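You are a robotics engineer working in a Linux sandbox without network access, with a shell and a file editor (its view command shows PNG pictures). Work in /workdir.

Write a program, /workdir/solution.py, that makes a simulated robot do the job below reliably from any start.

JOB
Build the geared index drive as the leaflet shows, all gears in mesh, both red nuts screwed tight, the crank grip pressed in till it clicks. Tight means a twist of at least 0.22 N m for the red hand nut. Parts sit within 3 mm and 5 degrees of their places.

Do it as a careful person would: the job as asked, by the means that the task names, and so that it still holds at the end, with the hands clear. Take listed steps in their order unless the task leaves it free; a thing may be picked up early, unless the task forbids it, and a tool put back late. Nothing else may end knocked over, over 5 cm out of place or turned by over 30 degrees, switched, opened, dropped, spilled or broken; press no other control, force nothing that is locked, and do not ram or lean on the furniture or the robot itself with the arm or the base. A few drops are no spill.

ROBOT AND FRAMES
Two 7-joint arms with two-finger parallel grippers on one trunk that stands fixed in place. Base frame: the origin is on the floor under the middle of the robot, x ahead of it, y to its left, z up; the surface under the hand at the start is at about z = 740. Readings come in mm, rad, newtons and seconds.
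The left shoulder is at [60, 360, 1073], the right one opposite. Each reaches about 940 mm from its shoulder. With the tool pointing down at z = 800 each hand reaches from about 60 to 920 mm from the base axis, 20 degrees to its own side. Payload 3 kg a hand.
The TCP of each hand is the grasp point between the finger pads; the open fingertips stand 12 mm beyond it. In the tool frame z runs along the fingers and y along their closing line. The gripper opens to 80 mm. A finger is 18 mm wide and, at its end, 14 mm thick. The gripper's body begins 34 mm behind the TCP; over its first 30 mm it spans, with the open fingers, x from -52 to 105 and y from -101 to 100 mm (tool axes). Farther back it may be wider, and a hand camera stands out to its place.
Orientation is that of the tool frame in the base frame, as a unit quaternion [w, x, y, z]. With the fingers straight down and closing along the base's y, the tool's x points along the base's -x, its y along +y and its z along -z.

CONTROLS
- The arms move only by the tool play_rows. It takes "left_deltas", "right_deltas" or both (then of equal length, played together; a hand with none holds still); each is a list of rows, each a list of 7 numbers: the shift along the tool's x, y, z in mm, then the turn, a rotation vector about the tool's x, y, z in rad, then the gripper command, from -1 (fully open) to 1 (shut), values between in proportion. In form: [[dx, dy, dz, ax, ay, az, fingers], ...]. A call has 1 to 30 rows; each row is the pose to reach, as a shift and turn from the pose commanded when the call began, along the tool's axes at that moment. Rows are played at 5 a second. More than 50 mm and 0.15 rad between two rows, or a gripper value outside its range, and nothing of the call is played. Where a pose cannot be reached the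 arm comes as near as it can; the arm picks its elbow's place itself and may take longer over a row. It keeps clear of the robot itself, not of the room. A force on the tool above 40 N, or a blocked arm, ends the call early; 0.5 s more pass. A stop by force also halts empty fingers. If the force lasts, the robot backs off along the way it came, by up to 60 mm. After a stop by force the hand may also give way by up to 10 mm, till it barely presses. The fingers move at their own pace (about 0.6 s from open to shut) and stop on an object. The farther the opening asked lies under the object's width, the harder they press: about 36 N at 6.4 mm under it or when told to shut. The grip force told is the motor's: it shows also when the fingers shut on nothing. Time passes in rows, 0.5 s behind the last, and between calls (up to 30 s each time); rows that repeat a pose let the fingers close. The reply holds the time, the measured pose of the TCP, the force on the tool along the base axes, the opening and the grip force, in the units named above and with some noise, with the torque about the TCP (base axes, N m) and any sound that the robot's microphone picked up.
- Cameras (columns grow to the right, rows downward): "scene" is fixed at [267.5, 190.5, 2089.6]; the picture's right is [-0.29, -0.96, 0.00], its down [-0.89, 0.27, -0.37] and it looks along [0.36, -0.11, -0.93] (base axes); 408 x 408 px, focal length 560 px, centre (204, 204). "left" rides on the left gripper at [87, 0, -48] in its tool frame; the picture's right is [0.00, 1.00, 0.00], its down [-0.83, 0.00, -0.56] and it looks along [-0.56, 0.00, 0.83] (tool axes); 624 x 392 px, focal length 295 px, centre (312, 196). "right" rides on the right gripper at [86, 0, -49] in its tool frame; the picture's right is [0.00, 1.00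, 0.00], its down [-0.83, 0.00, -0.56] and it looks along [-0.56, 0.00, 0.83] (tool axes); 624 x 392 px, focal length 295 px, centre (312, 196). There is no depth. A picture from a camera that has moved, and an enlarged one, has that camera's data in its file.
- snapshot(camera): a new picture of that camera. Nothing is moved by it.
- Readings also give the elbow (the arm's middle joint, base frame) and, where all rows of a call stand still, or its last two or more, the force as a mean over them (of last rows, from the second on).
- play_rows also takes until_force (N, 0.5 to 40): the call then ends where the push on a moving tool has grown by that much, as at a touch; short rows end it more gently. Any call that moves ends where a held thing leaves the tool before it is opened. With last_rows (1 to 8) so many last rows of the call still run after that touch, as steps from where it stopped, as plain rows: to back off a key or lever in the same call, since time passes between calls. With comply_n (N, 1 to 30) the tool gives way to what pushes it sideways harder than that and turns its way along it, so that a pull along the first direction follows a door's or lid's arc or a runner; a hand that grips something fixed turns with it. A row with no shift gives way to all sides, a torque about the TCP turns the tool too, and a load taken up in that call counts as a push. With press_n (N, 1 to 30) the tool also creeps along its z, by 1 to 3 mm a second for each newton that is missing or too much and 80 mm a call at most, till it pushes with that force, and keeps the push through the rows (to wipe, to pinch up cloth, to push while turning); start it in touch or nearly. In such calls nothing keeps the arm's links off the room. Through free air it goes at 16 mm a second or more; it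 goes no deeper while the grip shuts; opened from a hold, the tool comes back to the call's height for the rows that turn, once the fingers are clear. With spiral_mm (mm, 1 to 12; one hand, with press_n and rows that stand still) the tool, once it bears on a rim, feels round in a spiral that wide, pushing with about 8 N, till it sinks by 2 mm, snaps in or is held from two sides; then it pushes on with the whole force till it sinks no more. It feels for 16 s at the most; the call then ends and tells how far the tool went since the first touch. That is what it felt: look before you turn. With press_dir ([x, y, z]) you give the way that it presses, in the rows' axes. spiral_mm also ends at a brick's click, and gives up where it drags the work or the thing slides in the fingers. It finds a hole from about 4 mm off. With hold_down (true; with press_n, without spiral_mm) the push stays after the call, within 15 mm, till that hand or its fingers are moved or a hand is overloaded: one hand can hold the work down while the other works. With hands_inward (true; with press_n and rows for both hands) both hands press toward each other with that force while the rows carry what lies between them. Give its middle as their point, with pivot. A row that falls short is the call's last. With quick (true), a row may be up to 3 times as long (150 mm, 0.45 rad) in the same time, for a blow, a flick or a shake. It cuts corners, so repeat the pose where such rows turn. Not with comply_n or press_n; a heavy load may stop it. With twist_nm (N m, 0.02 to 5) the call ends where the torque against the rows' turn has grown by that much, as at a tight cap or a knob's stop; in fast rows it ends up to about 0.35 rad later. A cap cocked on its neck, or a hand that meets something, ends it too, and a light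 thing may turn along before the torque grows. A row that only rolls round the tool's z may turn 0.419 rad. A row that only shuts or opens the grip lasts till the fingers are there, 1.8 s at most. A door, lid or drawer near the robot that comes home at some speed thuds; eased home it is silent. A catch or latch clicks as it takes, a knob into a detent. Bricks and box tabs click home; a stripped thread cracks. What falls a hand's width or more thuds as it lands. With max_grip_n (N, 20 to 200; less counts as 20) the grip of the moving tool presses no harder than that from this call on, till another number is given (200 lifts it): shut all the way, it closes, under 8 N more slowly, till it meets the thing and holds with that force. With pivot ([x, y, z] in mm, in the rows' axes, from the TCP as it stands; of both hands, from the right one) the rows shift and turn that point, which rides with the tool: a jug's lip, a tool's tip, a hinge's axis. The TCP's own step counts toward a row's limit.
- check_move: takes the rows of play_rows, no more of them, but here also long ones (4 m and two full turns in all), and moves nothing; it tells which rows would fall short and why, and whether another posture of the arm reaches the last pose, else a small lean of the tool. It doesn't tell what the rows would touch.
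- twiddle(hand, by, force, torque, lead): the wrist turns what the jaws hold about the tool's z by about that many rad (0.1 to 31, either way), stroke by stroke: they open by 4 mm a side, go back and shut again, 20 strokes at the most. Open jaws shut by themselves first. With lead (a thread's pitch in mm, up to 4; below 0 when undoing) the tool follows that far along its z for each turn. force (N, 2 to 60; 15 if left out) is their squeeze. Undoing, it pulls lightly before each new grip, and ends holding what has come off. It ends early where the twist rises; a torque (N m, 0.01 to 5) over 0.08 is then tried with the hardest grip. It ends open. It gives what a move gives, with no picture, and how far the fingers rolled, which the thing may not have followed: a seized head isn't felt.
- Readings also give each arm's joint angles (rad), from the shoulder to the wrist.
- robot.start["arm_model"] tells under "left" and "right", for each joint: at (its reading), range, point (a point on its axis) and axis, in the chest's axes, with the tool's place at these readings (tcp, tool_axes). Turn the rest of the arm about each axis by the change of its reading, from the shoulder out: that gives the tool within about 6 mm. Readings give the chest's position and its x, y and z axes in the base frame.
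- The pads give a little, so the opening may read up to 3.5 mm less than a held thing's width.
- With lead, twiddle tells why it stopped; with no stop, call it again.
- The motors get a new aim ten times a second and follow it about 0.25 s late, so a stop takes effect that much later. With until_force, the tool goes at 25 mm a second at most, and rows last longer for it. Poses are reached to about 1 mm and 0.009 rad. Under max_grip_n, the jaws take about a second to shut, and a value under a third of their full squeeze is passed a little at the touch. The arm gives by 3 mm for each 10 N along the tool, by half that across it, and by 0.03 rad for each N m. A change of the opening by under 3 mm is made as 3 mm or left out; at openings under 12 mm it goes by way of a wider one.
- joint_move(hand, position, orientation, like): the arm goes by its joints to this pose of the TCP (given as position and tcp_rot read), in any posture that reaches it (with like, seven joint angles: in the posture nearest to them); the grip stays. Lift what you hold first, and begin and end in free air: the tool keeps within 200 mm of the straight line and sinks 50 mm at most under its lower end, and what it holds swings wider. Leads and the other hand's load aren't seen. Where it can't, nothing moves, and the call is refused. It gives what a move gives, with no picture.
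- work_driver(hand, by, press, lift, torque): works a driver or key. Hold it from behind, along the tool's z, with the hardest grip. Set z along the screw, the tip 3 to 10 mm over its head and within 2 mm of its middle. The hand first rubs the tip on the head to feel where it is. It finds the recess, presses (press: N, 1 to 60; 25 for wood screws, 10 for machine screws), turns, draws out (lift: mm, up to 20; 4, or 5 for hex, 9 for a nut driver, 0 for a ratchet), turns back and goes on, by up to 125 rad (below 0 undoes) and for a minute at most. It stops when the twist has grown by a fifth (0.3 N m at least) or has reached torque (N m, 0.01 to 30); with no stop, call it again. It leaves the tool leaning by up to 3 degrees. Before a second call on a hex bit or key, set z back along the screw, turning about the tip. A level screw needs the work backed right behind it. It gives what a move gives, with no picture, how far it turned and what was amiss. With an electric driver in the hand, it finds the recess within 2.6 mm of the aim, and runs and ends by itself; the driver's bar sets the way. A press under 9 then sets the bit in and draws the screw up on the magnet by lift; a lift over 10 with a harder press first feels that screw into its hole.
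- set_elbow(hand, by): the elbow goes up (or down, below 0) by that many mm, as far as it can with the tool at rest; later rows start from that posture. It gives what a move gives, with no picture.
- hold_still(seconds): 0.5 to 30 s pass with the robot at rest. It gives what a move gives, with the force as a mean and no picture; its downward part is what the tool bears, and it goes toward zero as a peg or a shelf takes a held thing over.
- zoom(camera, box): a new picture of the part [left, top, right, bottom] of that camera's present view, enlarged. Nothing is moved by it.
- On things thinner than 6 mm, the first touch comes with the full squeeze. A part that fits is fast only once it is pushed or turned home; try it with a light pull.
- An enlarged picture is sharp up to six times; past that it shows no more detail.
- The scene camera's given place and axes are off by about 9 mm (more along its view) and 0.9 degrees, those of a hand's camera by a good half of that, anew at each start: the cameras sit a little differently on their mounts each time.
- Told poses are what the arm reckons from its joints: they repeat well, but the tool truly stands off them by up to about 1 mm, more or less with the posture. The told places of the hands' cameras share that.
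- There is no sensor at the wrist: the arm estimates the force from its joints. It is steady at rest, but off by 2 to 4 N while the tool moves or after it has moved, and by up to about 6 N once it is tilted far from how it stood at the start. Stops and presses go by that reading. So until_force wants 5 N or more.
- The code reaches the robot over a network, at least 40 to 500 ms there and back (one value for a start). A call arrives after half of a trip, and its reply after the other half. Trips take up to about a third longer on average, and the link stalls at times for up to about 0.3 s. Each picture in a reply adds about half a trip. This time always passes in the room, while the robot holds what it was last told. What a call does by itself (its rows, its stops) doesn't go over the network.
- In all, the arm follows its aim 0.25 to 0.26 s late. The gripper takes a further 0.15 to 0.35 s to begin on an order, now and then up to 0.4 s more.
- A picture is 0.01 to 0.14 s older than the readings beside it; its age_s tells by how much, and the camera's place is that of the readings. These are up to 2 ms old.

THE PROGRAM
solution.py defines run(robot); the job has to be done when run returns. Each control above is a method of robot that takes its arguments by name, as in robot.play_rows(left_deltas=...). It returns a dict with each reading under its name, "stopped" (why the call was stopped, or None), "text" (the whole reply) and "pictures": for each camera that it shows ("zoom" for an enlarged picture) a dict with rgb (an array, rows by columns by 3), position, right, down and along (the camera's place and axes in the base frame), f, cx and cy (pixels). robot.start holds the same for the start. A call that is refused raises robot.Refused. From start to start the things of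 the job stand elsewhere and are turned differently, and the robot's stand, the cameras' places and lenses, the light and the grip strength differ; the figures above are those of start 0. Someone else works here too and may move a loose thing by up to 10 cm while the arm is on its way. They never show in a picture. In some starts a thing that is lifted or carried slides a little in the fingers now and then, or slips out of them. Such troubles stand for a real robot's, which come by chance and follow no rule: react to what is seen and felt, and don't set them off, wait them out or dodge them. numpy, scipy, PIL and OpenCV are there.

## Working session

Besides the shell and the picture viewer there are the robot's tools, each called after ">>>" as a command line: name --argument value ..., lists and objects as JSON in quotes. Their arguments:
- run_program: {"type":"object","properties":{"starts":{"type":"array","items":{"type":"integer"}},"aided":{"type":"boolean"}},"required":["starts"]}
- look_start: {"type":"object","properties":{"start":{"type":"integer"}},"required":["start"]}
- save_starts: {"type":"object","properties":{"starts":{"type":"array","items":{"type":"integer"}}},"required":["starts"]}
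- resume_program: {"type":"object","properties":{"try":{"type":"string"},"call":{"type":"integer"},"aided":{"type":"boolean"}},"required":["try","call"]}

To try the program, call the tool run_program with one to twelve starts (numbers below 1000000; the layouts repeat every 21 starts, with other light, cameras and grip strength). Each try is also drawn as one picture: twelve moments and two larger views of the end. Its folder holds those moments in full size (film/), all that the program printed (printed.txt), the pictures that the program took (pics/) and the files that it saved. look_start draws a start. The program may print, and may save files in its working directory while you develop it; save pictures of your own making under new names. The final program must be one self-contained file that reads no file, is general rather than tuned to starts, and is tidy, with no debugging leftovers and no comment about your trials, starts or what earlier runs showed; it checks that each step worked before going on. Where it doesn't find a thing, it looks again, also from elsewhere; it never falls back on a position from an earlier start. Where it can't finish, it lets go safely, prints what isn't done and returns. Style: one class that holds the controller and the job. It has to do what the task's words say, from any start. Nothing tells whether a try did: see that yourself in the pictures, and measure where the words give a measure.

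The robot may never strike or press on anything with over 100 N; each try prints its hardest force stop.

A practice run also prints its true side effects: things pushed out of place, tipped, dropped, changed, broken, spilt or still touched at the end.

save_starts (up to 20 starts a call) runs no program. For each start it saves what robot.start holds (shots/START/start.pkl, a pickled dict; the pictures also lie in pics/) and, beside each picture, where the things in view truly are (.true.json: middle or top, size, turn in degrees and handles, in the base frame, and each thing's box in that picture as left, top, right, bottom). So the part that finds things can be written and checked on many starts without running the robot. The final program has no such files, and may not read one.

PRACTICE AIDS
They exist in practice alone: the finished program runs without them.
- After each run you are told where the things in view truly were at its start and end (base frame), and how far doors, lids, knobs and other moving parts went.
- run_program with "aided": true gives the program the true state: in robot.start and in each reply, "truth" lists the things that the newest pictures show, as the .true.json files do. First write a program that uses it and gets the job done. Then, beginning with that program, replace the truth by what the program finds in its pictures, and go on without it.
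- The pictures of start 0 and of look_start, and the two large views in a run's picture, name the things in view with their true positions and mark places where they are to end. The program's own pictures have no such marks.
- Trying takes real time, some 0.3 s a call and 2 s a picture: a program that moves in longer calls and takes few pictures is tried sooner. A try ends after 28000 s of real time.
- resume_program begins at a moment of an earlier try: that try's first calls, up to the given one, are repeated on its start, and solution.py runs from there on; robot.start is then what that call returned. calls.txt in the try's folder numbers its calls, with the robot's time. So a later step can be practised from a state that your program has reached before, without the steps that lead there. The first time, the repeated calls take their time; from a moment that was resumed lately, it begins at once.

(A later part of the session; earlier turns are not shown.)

```bash
cd /workdir && cat debug.py main_std.py; grep -h "twiddle" -A3 runs/026_start108/trace.txt | head -40; ls runs/026_start108 | head -20; ls runs
```

```text
import pickle, time, base64, zlib, traceback
np.set_printoptions(suppress=True, precision=2, linewidth=250)
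def _fmt(a):
    if isinstance(a, np.ndarray) and a.shape == (4, 4):
        return f"<{a[0,3]:.1f} {a[1,3]:.1f} {a[2,3]:.1f} yaw {np.degrees(yaw_of(a)):.1f} lean {np.degrees(lean_of(a)):.1f}>"
    if isinstance(a, (float, np.floating)): return f"{a:.2f}"
    return str(a).replace("np.float64", "").replace("np.float32", "").replace("array", "")
class Dev(Builder):
    count = 0; calls = 0; t0 = time.time(); out = []
    def note(self, *a, views=None, sort=None):
        tag = ""
        if views:
            Dev.count += 1
            pose = next(x for x in a if isinstance(x, np.ndarray) and x.shape == (4, 4))
            v = views[0]; img = v.image.clip(0, 255).astype(np.uint8).copy()
            for p in visible_edges(v, sort.solids, pose)[1]:
                cv2.circle(img, tuple(int(t) for t in np.round(p * 16)), 10, (255, 0, 255), -1, cv2.LINE_AA, 4)
            tag = f"o{Dev.count:03d}"
            cv2.imwrite(f"{tag}_{a[0]}_{sort.name.replace(' ', '_')}.jpg", img[..., ::-1])
            pickle.dump(dict(tag=a[0], sort=sort.name, pose=pose, views=[dict(image=cv2.imencode('.png', w.image.clip(0,255).round().astype(np.uint8))[1], told=w.told, pose=w.pose, f=w.f, centre=w.centre, size=w.size, tool=w.tool) for w in views],
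                             width=dict(left=self.opening('left'), right=self.opening('right')), state=self.dump()), open(f"{tag}.pkl", "wb"))
        self.log(f"[{self.robot.n} {self.state['clock']:.0f}s]", tag, *map(_fmt, a))
    def log(self, *a):
        with open("log.txt", "a") as f: print(*a, file=f)
    def dump(self):
        ps = [dict((k, v) for k, v in vars(p).items() if k not in ("sort", "mate", "pin", "level")) for p in self.parts + [self.board]]
        return dict(parts=ps, n=self.robot.n, **{k: getattr(self, k) for k in KEEP})
    def checkpoint(self, part):
        i = -1 if part is None else [p is part for p in self.parts].index(True)
        if self.resumed and i < self.resumed[0]: return
        self.save(f"ck{i + 1:02d}")
    resumed = None
    def survey(self):
        if not self.resumed or self.bench is None: super().survey()
    def make_room(self):
        if not self.resumed or not self.parts[0].done: super().make_room()
    def save(self, name):
        pickle.dump(dict(self.dump(), start=slim(self.robot.start)), open(name + ".pkl", "wb"))
        self.note("CHECKPOINT", name, f"real {time.time() - Dev.t0:.0f}s")
    def recover(self, attempt):
        if attempt: self.save(f"tr{self.robot.n:04d}")
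        super().recover(attempt)
    def restore(self, d):
        for k in KEEP:
            if k in d: setattr(self, k, d[k])
        for p, q in zip(self.parts + [self.board], d["parts"]): vars(p).update({"done": q["fitted"], "doubts": [], **q})
KEEP = ("active", "jaw", "mount", "lens", "base", "bench", "leaflet", "arms", "felt", "looks", "mishaps")
def slim(start):
    return {**start, "pictures": {h: {**p, "rgb": np.zeros_like(p["rgb"])} for h, p in start["pictures"].items() if h != "scene"}}
def begin(robot, Dev=Dev):
    r = Counter(robot)
    if CK is None: return Dev(r)
    r.start = CK["start"]; r.n = CK["n"]
    b = Dev(r); b.restore(CK); b.state.update(robot.start); b.resumed = [sum(p.done for p in b.parts)]
    return b
class Counter:
    def __init__(s, robot): s.r = robot; s.n = 0; s.start = robot.start; s.Refused = robot.Refused
    def __getattr__(s, k):
        f = getattr(s.r, k)
        def g(**kw):
            s.n += 1
            r = f(**kw)
            h = kw.get("hand") or kw.get("camera") or ("left" if "left_deltas" in kw else "right")
            if h in SIDE and h + "_position" in r:
                rows = kw.get(h + "_deltas")
                with open("trace.txt", "a") as o: print(s.n, k, h, r["clock"], r[h + "_position"], "F", r[h + "_contact_force"], "M", r[h + "_moment"], "w", r[h + "_gripper_width"], r[h + "_finger_force"], "q", r[h + "_joint angles"], (len(rows), np.round(rows[-1], 2).tolist()) if rows else "", {a: b for a, b in kw.items() if "deltas" not in a}, (r["stopped"] or "")[:70], file=o)
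            if r.get("truth") and k in ("zoom", "snapshot"):
                with open("truth.txt", "a") as o: print(s.n, "; ".join(f"{t['name']} {t['centre']} y{t['yaw']:.0f} t{t['tilt']}" for t in r["truth"] if "centre" in t), file=o)
            extra = [l for l in r["text"].split("\n") if l != r["stopped"] and not l.startswith(("stops so far", "clock", "left_", "right_", "chest", "left joints", "right joints", "taken")) and "f, cx and cy" not in l]
            if extra or r["stopped"]:
                with open("log.txt", "a") as o: print(f"   <{s.n} {k}>", r["stopped"], extra, file=o)
            return r
        return g
_print = print
def print(*a, **k):
    _print(*a, **k)
    if "file" not in k:
        with open("log.txt", "a") as f: _print("!!", *a, file=f)
def run(robot):
    b = begin(robot)
    try:
        b.run()
    except Exception:
        print(traceback.format_exc())
778 twiddle left 1728.9 [749.2, 182.8, 838.6] F [0.8, -1.7, 0.1] M [0.11, 0.13, 0.08] w 47.5 0.1 q [-0.267, 0.922, 0.668, 1.494, -0.649, 0.942, -3.442]  {'hand': 'left', 'by': 31, 'force': 15, 'torque': 0.35, 'lead': 1.25} 
779 twiddle left 1792.0 [749.2, 182.7, 839.0] F [0.4, -1.6, 2.1] M [0.12, -0.03, 0.03] w 47.5 0.1 q [-0.283, 0.934, 0.688, 1.487, -0.649, 0.953, -3.454]  {'hand': 'left', 'by': 31, 'force': 15, 'torque': 0.35, 'lead': 1.25} 
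780 twiddle left 1817.8 [749.4, 182.5, 838.8] F [0.3, -1.3, 0.8] M [0.2, 0.01, -0.05] w 47.5 0.0 q [-0.161, 0.867, 0.518, 1.497, -0.48, 0.904, -2.494]  {'hand': 'left', 'by': 31, 'force': 15, 'torque': 0.35, 'lead': 1.25} the twist at the wrist rose to the torque asked for
781 twiddle left 1829.0 [749.3, 182.6, 838.9] F [1.0, -0.1, 0.4] M [0.03, 0.09, -0.07] w 47.5 0.0 q [0.117, 0.789, 0.162, 1.518, -0.138, 0.838, -0.667]  {'hand': 'left', 'by': -2, 'force': 15, 'torque': 0.7, 'lead': -1.25} 
782 twiddle left 1845.0 [749.4, 182.8, 839.2] F [0.6, -1.8, -1.3] M [0.07, -0.07, -0.06] w 47.5 0.1 q [-0.031, 0.819, 0.349, 1.51, -0.318, 0.864, -1.593]  {'hand': 'left', 'by': 31, 'force': 15, 'torque': 0.35, 'lead': 1.25} the twist at the wrist rose to the torque asked for
783 twiddle left 1856.3 [749.0, 182.8, 839.2] F [1.9, -0.8, -1.0] M [0.25, 0.17, -0.07] w 47.5 0.0 q [0.262, 0.778, -0.014, 1.524, 0.026, 0.833, 0.216]  {'hand': 'left', 'by': -2, 'force': 15, 'torque': 0.7, 'lead': -1.25} 
784 twiddle left 1872.1 [749.3, 182.7, 839.1] F [1.5, -1.3, 0.5] M [0.24, 0.16, -0.02] w 47.5 0.1 q [0.112, 0.791, 0.169, 1.515, -0.141, 0.843, -0.644]  {'hand': 'left', 'by': 31, 'force': 15, 'torque': 0.35, 'lead': 1.25} the twist at the wrist rose to the torque asked for
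785 twiddle left 1882.7 [749.2, 182.9, 839.1] F [0.1, -0.5, 0.7] M [0.02, -0.11, -0.06] w 47.5 0.0 q [0.408, 0.791, -0.195, 1.518, 0.204, 0.843, 1.162]  {'hand': 'left', 'by': -2, 'force': 15, 'torque': 0.7, 'lead': -1.25} 
786 twiddle left 1898.4 [748.3, 182.6, 838.8] F [2.0, -1.7, 0.3] M [0.2, 0.19, -0.07] w 47.5 0.1 q [0.25, 0.778, -0.002, 1.524, 0.023, 0.833, 0.244]  {'hand': 'left', 'by': 31, 'force': 15, 'torque': 0.35, 'lead': 1.25} the twist at the wrist rose to the torque asked for
787 twiddle left 1917.2 [749.5, 182.8, 838.6] F [-0.7, -1.3, -1.5] M [0.12, -0.12, -0.02] w 47.5 0.1 q [0.382, 0.787, -0.166, 1.522, 0.187, 0.836, 1.098]  {'hand': 'left', 'by': -2, 'force': 15, 'torque': 0.7, 'lead': -1.25} 
788 twiddle left 1933.1 [749.2, 182.7, 838.7] F [0.5, -1.6, -0.7] M [0.29, -0.03, -0.09] w 47.5 0.2 q [0.251, 0.778, -0.002, 1.522, 0.024, 0.831, 0.305]  {'hand': 'left', 'by': 31, 'force': 15, 'torque': 0.35, 'lead': 1.25} the twist at the wrist rose to the torque asked for
789 twiddle left 1952.4 [749.2, 183.1, 838.5] F [-0.8, -0.8, 0.4] M [0.22, -0.06, -0.04] w 47.5 0.0 q [0.389, 0.787, -0.173, 1.524, 0.185, 0.833, 1.168]  {'hand': 'left', 'by': -2, 'force': 15, 'torque': 0.7, 'lead': -1.25} 
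790 twiddle left 1968.3 [749.4, 183.0, 838.1] F [-1.2, -0.9, -0.2] M [0.26, -0.11, -0.08] w 47.5 0.0 q [0.241, 0.78, 0.009, 1.524, 0.012, 0.826, 0.291]  {'hand': 'left', 'by': 31, 'force': 15, 'torque': 0.35, 'lead': 1.25} the twist at the wrist rose to the torque asked for
791 twiddle left 1987.3 [749.4, 183.5, 838.2] F [-0.5, -2.2, 0.8] M [0.34, 0.01, -0.07] w 47.5 0.1 q [0.379, 0.784, -0.159, 1.529, 0.175, 0.824, 1.14]  {'hand': 'left', 'by': -2, 'force': 15, 'torque': 0.7, 'lead': -1.25} 
792 play_rows left 1988.1 [749.4, 183.5, 838.2] F [-0.5, -2.2, 0.8] M [0.34, 0.01, -0.06] w 47.5 0.0 q [0.379, 0.784, -0.159, 1.529, 0.175, 0.824, 1.14] (1, [0.0, 0.0, 0.0, 0.0, 0.0, 0.0, -0.2]) {} 
793 play_rows left 1989.5 [749.5, 184.0, 873.5] F [1.2, -3.1, -1.8] M [0.52, -0.07, -0.02] w 47.5 0.2 q [0.384, 0.724, -0.168, 1.534, 0.164, 0.876, 1.145] (4, [0.28, -0.8, -34.99, -0.0, -0.0, -0.0, -0.2]) {} 
794 play_rows left 1990.8 [749.2, 183.6, 890.1] F [0.4, -2.4, -3.2] M [0.43, -0.09, -0.09] w 47.5 0.1 q [0.386, 0.698, -0.171, 1.534, 0.159, 0.904, 1.148] (3, [0.13, -0.38, -16.7, -0.0, 0.0, -0.0, -0.2]) {} 
--
799 twiddle left 2013.4 [749.4, 183.1, 837.5] F [0.1, -1.2, -0.3] M [0.22, -0.04, -0.09] w 47.5 0.1 q [0.112, 0.794, 0.173, 1.51, -0.161, 0.85, -0.585]  {'hand': 'left', 'by': 31, 'force': 15, 'torque': 0.35, 'lead': 1.25} the twist at the wrist rose to the torque asked for
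800 twiddle left 2024.4 [749.1, 183.0, 837.7] F [0.3, -1.0, -0.1] M [0.18, 0.02, -0.09] w 47.5 0.0 q [0.407, 0.798, -0.192, 1.508, 0.187, 0.855, 1.227]  {'hand': 'left', 'by': -2, 'force': 15, 'torque': 0.7, 'lead': -1.25} 
801 twiddle left 2040.3 [749.1, 182.8, 837.5] F [0.7, -0.2, -0.6] M [0.23, 0.14, -0.03] w 47.5 0.0 q [0.264, 0.787, -0.016, 1.508, 0.016, 0.85, 0.365]  {'hand': 'left', 'by': 31, 'force': 15, 'torque': 0.35, 'lead': 1.25} the twist at the wrist rose to the torque asked for
802 twiddle left 2058.6 [748.8, 182.5, 837.5] F [0.8, -1.0, -1.1] M [0.11, -0.04, -0.06] w 47.5 0.1 q [0.4, 0.798, -0.183, 1.503, 0.176, 0.862, 1.222]  {'hand': 'left', 'by': -2, 'force': 15, 'torque': 0.7, 'lead': -1.25} 
803 twiddle left 2074.4 [750.3, 183.1, 837.2] F [-0.3, -0.9, -0.3] M [0.27, -0.1, -0.13] w 47.5 0.1 q [0.255, 0.789, -0.005, 1.506, 0.012, 0.848, 0.361]  {'hand': 'left', 'by': 31, 'force': 15, 'torque': 0.35, 'lead': 1.25} the twist at the wrist rose to the torque asked for
804 twiddle left 2092.9 [749.2, 183.2, 837.5] F [-0.5, 0.5, -0.6] M [0.05, 0.01, 0.0] w 47.5 0.0 q [0.391, 0.796, -0.173, 1.51, 0.173, 0.852, 1.21]  {'hand': 'left', 'by': -2, 'force': 15, 'torque': 0.7, 'lead': -1.25} 
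805 twiddle left 2108.7 [749.2, 182.8, 837.3] F [-0.6, 0.5, 0.1] M [0.03, -0.07, -0.04] w 47.5 0.1 q [0.248, 0.787, 0.003, 1.508, 0.003, 0.848, 0.346]  {'hand': 'left', 'by': 31, 'force': 15, 'torque': 0.35, 'lead': 1.25} the twist at the wrist rose to the torque asked for
806 twiddle left 2127.6 [749.5, 183.7, 837.3] F [0.8, -0.3, -0.3] M [0.17, 0.05, -0.07] w 47.5 0.0 q [0.384, 0.794, -0.168, 1.511, 0.168, 0.846, 1.199]  {'hand': 'left', 'by': -2, 'force': 15, 'torque': 0.7, 'lead': -1.25} 
807 twiddle left 2144.4 [748.9, 182.8, 837.6] F [0.7, -0.1, 0.3] M [0.23, 0.07, -0.03] w 47.5 0.1 q [0.241, 0.785, 0.012, 1.513, -0.003, 0.843, 0.319]  {'hand': 'left', 'by': 31, 'force': 15, 'torque': 0.35, 'lead': 1.25} the twist at the wrist rose to the torque asked for
808 twiddle left 2163.3 [749.2, 182.9, 837.7] F [1.4, -1.1, 0.8] M [0.23, 0.14, -0.09] w 47.5 0.1 q [0.379, 0.792, -0.159, 1.511, 0.161, 0.848, 1.175]  {'hand': 'left', 'by': -2, 'force': 15, 'torque': 0.7, 'lead': -1.25} 
809 twiddle left 2179.2 [748.9, 182.7, 837.9] F [1.5, 0.2, 0.9] M [0.05, 0.09, -0.02] w 47.5 0.0 q [0.237, 0.787, 0.016, 1.506, -0.002, 0.853, 0.325]  {'hand': 'left', 'by': 31, 'force': 15, 'torque': 0.35, 'lead': 1.25} the twist at the wrist rose to the torque asked for
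810 twiddle left 2197.9 [749.4, 183.5, 837.9] F [1.4, -2.2, -0.5] M [0.35, 0.22, -0.05] w 47.5 0.2 q [0.374, 0.796, -0.155, 1.503, 0.161, 0.86, 1.182]  {'hand': 'left', 'by': -2, 'force': 15, 'torque': 0.7, 'lead': -1.25} 
811 twiddle left 2213.7 [748.8, 182.9, 837.6] F [0.3, -1.6, 0.3] M [0.21, 0.02, -0.02] w 47.5 0.1 q [0.236, 0.789, 0.017, 1.503, -0.005, 0.859, 0.318]  {'hand': 'left', 'by': 31, 'force': 15, 'torque': 0.35, 'lead': 1.25} the twist at the wrist rose to the torque asked for
812 twiddle left 2232.6 [749.6, 183.3, 837.7] F [-0.8, -0.7, -0.1] M [0.08, -0.11, 0.0] w 47.5 0.0 q [0.368, 0.798, -0.148, 1.499, 0.159, 0.864, 1.166]  {'hand': 'left', 'by': -2, 'force': 15, 'torque': 0.7, 'lead': -1.25} 
813 twiddle left 2248.5 [749.5, 183.2, 837.7] F [1.9, -1.5, -0.4] M [0.25, 0.07, -0.08] w 47.5 0.0 q [0.23, 0.791, 0.021, 1.501, -0.002, 0.857, 0.316]  {'hand': 'left', 'by': 31, 'force': 15, 'torque': 0.35, 'lead': 1.25} the twist at the wrist rose to the torque asked for
814 twiddle left 2267.8 [749.3, 183.5, 837.2] F [-1.0, -0.5, 1.4] M [0.12, -0.16, 0.02] w 47.5 0.1 q [0.367, 0.794, -0.147, 1.508, 0.162, 0.853, 1.169]  {'hand': 'left', 'by': -2, 'force': 15, 'torque': 0.7, 'lead': -1.25} 
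815 play_rows left 2268.6 [749.3, 183.5, 837.2] F [-1.0, -0.5, 1.5] M [0.13, -0.16, 0.03] w 47.5 0.0 q [0.367, 0.794, -0.147, 1.508, 0.162, 0.853, 1.169] (1, [0.0, 0.0, 0.0, 0.0, 0.0, 0.0, -0.2]) {} 
816 play_rows left 2270.0 [749.3, 183.1, 871.9] F [-0.8, -0.7, -3.6] M [0.08, -0.07, -0.07] w 47.5 0.0 q [0.372, 0.737, -0.154, 1.511, 0.154, 0.906, 1.175] (4, [0.54, -0.1, -35.0, 0.0, 0.0, -0.0, -0.2]) {} 
817 play_rows left 2271.2 [749.2, 183.0, 890.6] F [0.1, 0.0, -0.2] M [0.11, -0.09, -0.07] w 47.5 0.0 q [0.374, 0.707, -0.157, 1.511, 0.148, 0.935, 1.178] (3, [0.28, -0.05, -18.3, 0.0, 0.0, -0.0, -0.2]) {} 
--
848 twiddle left 2329.8 [749.6, 182.2, 837.7] F [1.6, -2.4, -1.5] M [0.32, 0.18, -0.07] w 47.5 0.1 q [0.141, 0.796, 0.14, 1.499, -0.141, 0.862, -0.641]  {'hand': 'left', 'by': 31, 'force': 15, 'torque': 0.35, 'lead': 1.25} the twist at the wrist rose to the torque asked for
849 twiddle left 2340.8 [749.4, 182.8, 837.7] F [0.7, -0.9, -1.0] M [0.19, 0.03, -0.04] w 47.5 0.0 q [0.431, 0.805, -0.222, 1.499, 0.199, 0.867, 1.169]  {'hand': 'left', 'by': -2, 'force': 15, 'torque': 0.7, 'lead': -1.25} 
calls.txt
ck00.pkl
ck01.pkl
ck02.pkl
ck03.pkl
ck04.pkl
ck05.pkl
ck06.pkl
ck07.pkl
ck08.pkl
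ck09.pkl
ck10.pkl
film
film.png
log.txt
o001.pkl
o001_relocate_white_spacer.jpg
o002.pkl
o002_base_base.jpg
o003.pkl
001_start0
003_start0
004_start0
005_start0
006_start0
007_start0
008_start0
009_start0
010_start0
011_start0
012_start0
013_start0
014_start0
015_start1
015_start2
015_start3
016_start21
016_start22
016_start23
016_start24
016_start25
016_start26
016_start27
016_start28
016_start29
016_start30
016_start31
016_start32
017_start21
017_start22
017_start23
017_start24
017_start25
017_start26
017_start27
017_start28
017_start29
017_start30
018_start42
018_start43
018_start44
018_start45
018_start46
018_start47
018_start48
018_start49
019_start22
019_start24
019_start26
019_start27
020_start63
020_start64
020_start65
020_start66
020_start67
020_start68
020_start69
020_start70
020_start71
020_start72
020_start73
020_start84
021_start48
022_start48
023_start48
024_start72
025_start65
026_start105
026_start106
026_start107
026_start108
026_start109
026_start110
026_start111
026_start112
026_start113
026_start114
026_start115
027_start111
```

```bash
cd /workdir && grep -h "twiddle" runs/026_start106/log.txt | head -12; grep -h "twiddle" runs/027_start111/log.txt | head; grep -h "heard" runs/026_start106/log.txt | head -5; nproc; free -g
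```

```text
   <518 twiddle> None ['fingers rolled: 19.199', 'strokes: 7']
[518 1115s]  twiddled <749.7 182.0 833.8 yaw -50.7 lean 179.1> 1.95 47.50 [-0.1, 0.3, -0.9] [-0.12, -0.01, 0.02]
   <519 twiddle> None ['fingers rolled: 15.708', 'strokes: 6']
[519 1181s]  twiddled <750.0 181.8 830.0 yaw -51.0 lean 179.2> -1.85 47.50 [0.7, 1.4, 1.4] [-0.12, 0.07, 0.02]
   <520 twiddle> the twist at the wrist rose to the torque asked for ['fingers rolled: 2.356', 'strokes: 3', 'stopped: the twist at the wrist rose to the torque asked for']
[520 1208s]  twiddled <750.0 181.6 829.2 yaw 8.8 lean 179.5> -2.65 47.50 [-1.3, 1.3, -0.5] [-0.25, 0.02, 0.03]
   <680 twiddle> None ['fingers rolled: 17.802', 'strokes: 7']
[680 1657s]  twiddled <750.0 -48.9 836.5 yaw 89.5 lean 179.2> 5.14 47.50 [0.9, 0.6, 0.6] [-0.08, 0.17, 0.05]
   <681 twiddle> None ['fingers rolled: 15.708', 'strokes: 6']
[681 1722s]  twiddled <749.2 -48.2 833.1 yaw 89.2 lean 179.5> 1.74 47.50 [0.0, 0.0, 0.7] [0.18, -0.04, 0.14]
   <682 twiddle> the twist at the wrist rose to the torque asked for ['fingers rolled: 4.538', 'strokes: 4', 'stopped: the twist at the wrist rose to the torque asked for']
[682 1759s]  twiddled <749.4 -49.8 832.8 yaw -115.8 lean 179.9> 1.44 47.50 [1.2, 0.6, 0.6] [-0.03, 0.09, 0.1]
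   <736 play_rows> None ['heard: snap']
2
               total        used        free      shared  buff/cache   available
Mem:               3           0           3           0           0           3
Swap:              0           0           0
```

```bash
cd /workdir && cat vis.py
```

```text
from itertools import product
from types import SimpleNamespace

import cv2
import numpy as np
from scipy.ndimage import maximum_filter1d
from scipy.optimize import least_squares
from scipy.spatial.transform import Rotation

# ---------------------------------------------------------------- poses (4 x 4, mm)

def frame(at=(0, 0, 0), turn=(0, 0, 0)):
    """Pose from a position and a rotation vector."""
    pose = np.eye(4)
    pose[:3, :3] = cv2.Rodrigues(np.array(turn, float))[0]
    pose[:3, 3] = at
    return pose


def flat(x, y, z, yaw=0.0):
    """Upright pose, turned by yaw about the vertical."""
    return frame((x, y, z), (0, 0, yaw))


def inverse(pose):
    out = np.eye(4)
    out[:3, :3] = pose[:3, :3].T
    out[:3, 3] = -pose[:3, :3].T @ pose[:3, 3]
    return out


def apply(pose, points):
    return np.asarray(points, float) @ pose[:3, :3].T + pose[:3, 3]


def turn_of(pose):
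    return Rotation.from_matrix(pose[:3, :3]).as_rotvec()


def yaw_of(pose):
    return np.arctan2(pose[1, 0], pose[0, 0])


def lean_of(pose):
    return np.arccos(np.clip(pose[2, 2], -1, 1))


def wrap(angle, period=2 * np.pi):
    return (angle + period / 2) % period - period / 2


def norm(vector):
    return np.linalg.norm(vector, axis=-1)


# ---------------------------------------------------------------- shapes

def circle(radius, at=(0, 0)):
    a = np.linspace(0, 2 * np.pi, 48, endpoint=False)
    return np.c_[np.cos(a), np.sin(a)] * radius + at


def oblong(length, width, at=(0, 0)):
    return np.array([[1, 1], [-1, 1], [-1, -1], [1, -1]]) * [length / 2, width / 2] + at


def prism(outline, low, high, holes=(), rims=(0, 1), sides=True):
    """An outline drawn up from low to high; rims and sides name the edges that show."""
    origin = outline.min(0) - 1
    cell = max(0.2, np.ptp(outline, axis=0).max() / 700)
    size = np.ceil((outline.max(0) + 1 - origin) / cell).astype(int)
    mask = np.zeros(size[::-1], np.uint8)
    for ring, value in [(outline, 1)] + [(hole, 0) for hole in holes]:
        cv2.fillPoly(mask, [np.round((ring - origin) / cell * 16).astype(np.int32)], value, shift=4)
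    mask = cv2.erode(mask, np.ones((3, 3), np.uint8), iterations=2)
    return SimpleNamespace(outline=outline, holes=list(holes), low=low, high=high, rims=rims, sides=sides,
                           origin=origin, cell=cell, mask=mask, profile=None)


def turned(profile):
    """A shape turned from (z, radius) points: discs to hide what is behind it, and the profile for its outline."""
    discs = [prism(circle(min(a[1], b[1])), a[0], b[0], rims=(), sides=False)
             for a, b in zip(profile, profile[1:]) if b[0] - a[0] > 2]
    discs[0].profile = np.array(profile, float)
    return discs


def silhouette(profile, eye, step):
    """Points and tangents on the outline of a turned shape."""
    lengths = np.r_[0, np.cumsum(norm(np.diff(profile, axis=0)))]
    z, radii = (np.interp(np.union1d(lengths, np.arange(step / 2, lengths[-1], step)), lengths, v) for v in profile.T)
    rings = np.outer(radii, np.exp(1j * np.linspace(0, 2 * np.pi, max(24, int(60 / step)), endpoint=False)))
    mesh = np.dstack([rings.real, rings.imag, z[:, None] + 0 * rings.real])
    up, around = np.diff(mesh, axis=0), np.roll(mesh, -1, 1) - mesh
    facing = (np.cross(around[:-1] + around[1:], up) * (eye - mesh[:-1])).sum(2) > 0
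    sides, rims = facing != np.roll(facing, 1, 1), facing[1:] != facing[:-1]
    tangents = np.vstack([up[sides], around[1:-1][rims]])
    return np.vstack([(mesh[:-1] + up / 2)[sides], (mesh + around / 2)[1:-1][rims]]), tangents / norm(tangents)[:, None]


def ring_samples(ring, step):
    """Evenly spaced points and tangents round a closed line."""
    sides = np.roll(ring, -1, 0) - ring
    lengths = norm(sides)
    ends = np.cumsum(lengths)
    count = max(16, int(ends[-1] / step))
    along = (np.arange(count) + 0.5) * ends[-1] / count
    i = np.searchsorted(ends, along)
    tangents = sides[i] / lengths[i, None]
    return ring[i] + tangents * (along - ends[i] + lengths[i])[:, None], tangents


def edges_of(solids, eye, step):
    """Points and tangents on the edges of a shape, as seen from eye (in the shape's frame)."""
    points, tangents = [], []
    for solid in solids:
        if solid.profile is not None:
            p, t = silhouette(solid.profile, eye, step)
            points.append(p)
            tangents.append(t)
        for rim in solid.rims:
            for ring in [solid.outline] + solid.holes:
                p, t = ring_samples(ring, step)
                points.append(np.c_[p, np.full(len(p), (solid.low, solid.high)[rim])])
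                tangents.append(np.c_[t, np.zeros(len(t))])
        if not solid.sides:
            continue
        feet = solid.outline
        if len(feet) > 4:
            sides, rays = np.roll(feet, -1, 0) - feet, eye[:2] - feet
            facing = sides[:, 0] * rays[:, 1] > sides[:, 1] * rays[:, 0]
            feet = feet[facing != np.roll(facing, 1)]
        z = np.arange(solid.low + step, solid.high - step / 2, step)
        for foot in feet:
            points.append(np.c_[np.tile(foot, (len(z), 1)), z])
            tangents.append(np.tile([0., 0, 1], (len(z), 1)))
    return np.vstack(points), np.vstack(tangents)


def hidden(points, eye, solids):
    """Which points have one of the solids between them and the eye (all in the solids' frame)."""
    rays = eye - points
    rays[np.abs(rays) < 1e-6] = 1e-6
    out = np.zeros(len(points), bool)
    for solid in solids:
        a = (np.r_[solid.origin, solid.low + 0.3] - points) / rays
        b = (np.r_[solid.outline.max(0), solid.high - 0.3] - points) / rays
        enter = np.minimum(a, b).max(1).clip(0, None)
        leave = np.maximum(a, b).min(1).clip(None, 1)
        i = np.flatnonzero((leave > enter) & ~out)
        t = enter[i, None] + (leave - enter)[i, None] * np.linspace(0, 1, 24)
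        cells = np.rint((points[i, None, :2] + t[..., None] * rays[i, None, :2] - solid.origin) / solid.cell).astype(int)
        rows, columns = solid.mask.shape
        out[i] = solid.mask[cells[..., 1].clip(0, rows - 1), cells[..., 0].clip(0, columns - 1)].any(1)
    return out


# ---------------------------------------------------------------- pictures

def make_view(picture, mount=np.eye(4), blockers=()):
    """A picture with its camera's told pose, its corrected pose and what may hide things in it."""
    told = np.eye(4)
    axes = np.c_[picture["right"], picture["down"], picture["along"]]
    told[:3, :3] = Rotation.from_matrix(axes).as_matrix()
    told[:3, 3] = picture["position"]
    image = cv2.GaussianBlur(picture["rgb"].astype(np.float32), (0, 0), 0.8)
    return SimpleNamespace(image=image, told=told, pose=told @ mount, f=picture["f"], blockers=list(blockers),
                           centre=np.array([picture["cx"], picture["cy"]]) - 0.5, size=np.array(image.shape[1::-1]))


def project(view, points):
    local = apply(inverse(view.pose), points)
    return view.centre + view.f * local[..., :2] / local[..., 2:].clip(1, None)


def sample(image, pixels):
    pixels = np.ascontiguousarray(pixels, np.float32)
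    return cv2.remap(image, pixels, None, cv2.INTER_LINEAR, borderMode=cv2.BORDER_REPLICATE)


def in_sight(view, points, margin=4):
    """Which world points lie inside the picture with nothing known in front of them."""
    pixels = project(view, points)
    seen = np.all((pixels > margin) & (pixels < view.size - 1 - margin), axis=1)
    for solids, pose in view.blockers:
        back = inverse(pose)
        seen[seen] = ~hidden(apply(back, points[seen]), apply(back, view.pose[:3, 3]), solids)
    return seen


def visible_edges(view, solids, pose, spacing=5):
    """The shape's edge points that the view shows, their pixels and normals, and which run across the shape's x."""
    eye = apply(inverse(pose), view.pose[:3, 3])
    points, tangents = edges_of(solids, eye, max(0.6, spacing * norm(eye) / view.f))
    seen = in_sight(view, apply(pose, points))
    seen[seen] = ~hidden(points[seen], eye, solids)
    points, tangents = points[seen], tangents[seen]
    pixels = project(view, apply(pose, points))
    along = project(view, apply(pose, points + 0.1 * tangents)) - pixels
    along /= norm(along)[:, None] + 1e-9
    return points, pixels, np.c_[-along[:, 1], along[:, 0]], np.abs(tangents[:, 1]) > 0.6


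def edge_profiles(view, pixels, normals, reach):
    """Contrast across each edge point, in whole pixels out to reach on either side."""
    steps = np.arange(-reach - 1, reach + 2)
    line = pixels[:, None] + normals[:, None] * steps[:, None]
    side = normals[:, None, ::-1] * [1.2, -1.2]
    colour = (sample(view.image, line - side) + sample(view.image, line) + sample(view.image, line + side)) / 3
    return norm(colour[:, 2:] - colour[:, :-2]) / np.sqrt(colour[:, 1:-1].mean(2) + 40)


def nearest_edges(view, pixels, normals, reach):
    """Offset to the likeliest picture edge along each normal, and a weight that is 0 where none shows."""
    contrast = edge_profiles(view, pixels, normals, reach + 1)
    before, middle, after = contrast[:, :-2], contrast[:, 1:-1], contrast[:, 2:]
    steps = np.arange(-reach, reach + 1)
    merit = np.sqrt(middle) * ((middle >= before) & (middle > after)) * np.exp(-(steps / reach) ** 2)
    rows, i = np.arange(len(pixels)), merit.argmax(1)
    a, b, c = before[rows, i], middle[rows, i], after[rows, i]
    offsets = steps[i] + (0.5 * (a - c) / np.minimum(a - 2 * b + c, -1e-6)).clip(-0.5, 0.5)
    return offsets, ((b - 0.3) / 0.9).clip(0, 1) * (merit[rows, i] > 0)


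def edge_field(image):
    """The direction of the edge at each pixel as a doubled angle (cosine, sine), fading where the edge is weak."""
    gx, gy = (cv2.Sobel(image, cv2.CV_32F, *d, scale=0.25) for d in ((1, 0), (0, 1)))
    doubled = ((gx + 1j * gy) ** 2).sum(2)
    strength = np.sqrt(np.abs(doubled) / (image.mean(2) + 40))
    doubled *= np.minimum(1, strength / 1.5) / (np.abs(doubled) + 1e-6)
    return np.float32(np.dstack([doubled.real, doubled.imag]))


def likely_poses(view, solids, poses, shifts, count):
    """Of all the poses, each moved by all the shifts, those whose edges suit the picture best."""
    scale = min(1.0, 1.5 * norm(poses[0][:3, 3] - view.pose[:3, 3]) / view.f)
    small = cv2.resize(view.image, None, fx=scale, fy=scale, interpolation=cv2.INTER_AREA)
    field = cv2.GaussianBlur(edge_field(small), (0, 0), 0.8)
    found = []
    for pose in poses:
        points, _, normals, _ = visible_edges(view, solids, pose, 2 / scale)
        if len(points) > 8:
            pixels = (project(view, apply(pose, points) + shifts[:, None]) + 0.5) * scale - 0.5
            scores = ((sample(field, pixels) @ [1, 1j]) * (normals @ [1, -1j]) ** 2).real.sum(1) / (len(points) + 20)
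            found.append((scores.max(), frame(shifts[scores.argmax()]) @ pose))
    return [pose for _, pose in sorted(found, key=lambda f: -f[0])[:count]]


def fit_edges(views, solids, model, spread, reaches):
    """Fit parameters so that the shape's edges lie on those in the views.

    model(x, view) gives the shape's pose in that view; x starts at zero, within about spread.
    reaches are the search widths of the rounds in mm. Returns x and the share of edges that were met,
    in which those along and those across the shape count alike.
    """
    spread = np.array(spread, float)
    x = np.zeros(len(spread))
    share = 0.0
    for reach in reaches:
        slopes, rows = [], []
        for view in views:
            pose = model(x, view)
            points, pixels, normals, across = visible_edges(view, solids, pose)
            if len(points) < 8:
                continue
            world = apply(pose, points)
            per_mm = view.f / np.median(apply(inverse(view.pose), world)[:, 2])
            width = int(np.clip(round(reach * per_mm), 2, 60))
            offsets, weight = nearest_edges(view, pixels, normals, width)
            moved = [project(view, apply(model(x + d, view), points)) - pixels for d in np.diag(spread * 1e-3)]
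            slopes.append(np.array([(m * normals).sum(1) * 1e3 for m in moved]).T)
            rows.append([offsets, weight, np.full(len(points), 0.3 * width), across])
        if not slopes:
            return x, 0.0
        slope, (miss, weight, scale, across) = np.vstack(slopes), np.hstack(rows)
        step = np.zeros(len(x))
        for _ in range(6):
            w = weight / (1 + ((miss - slope @ step) / scale) ** 2) ** 2 / (2 * scale) ** 2
            step = np.linalg.solve((slope.T * w) @ slope + np.eye(len(x)), slope.T @ (w * miss) - x / spread)
        x = x + step * spread
        met = (np.abs(miss - slope @ step) < 1.6 * scale) * np.minimum(1, 2 * weight)
        share = np.sqrt(np.prod([met[across == side].sum() / (np.sum(across == side) + 1) for side in (0, 1)]))
    return x, share
```

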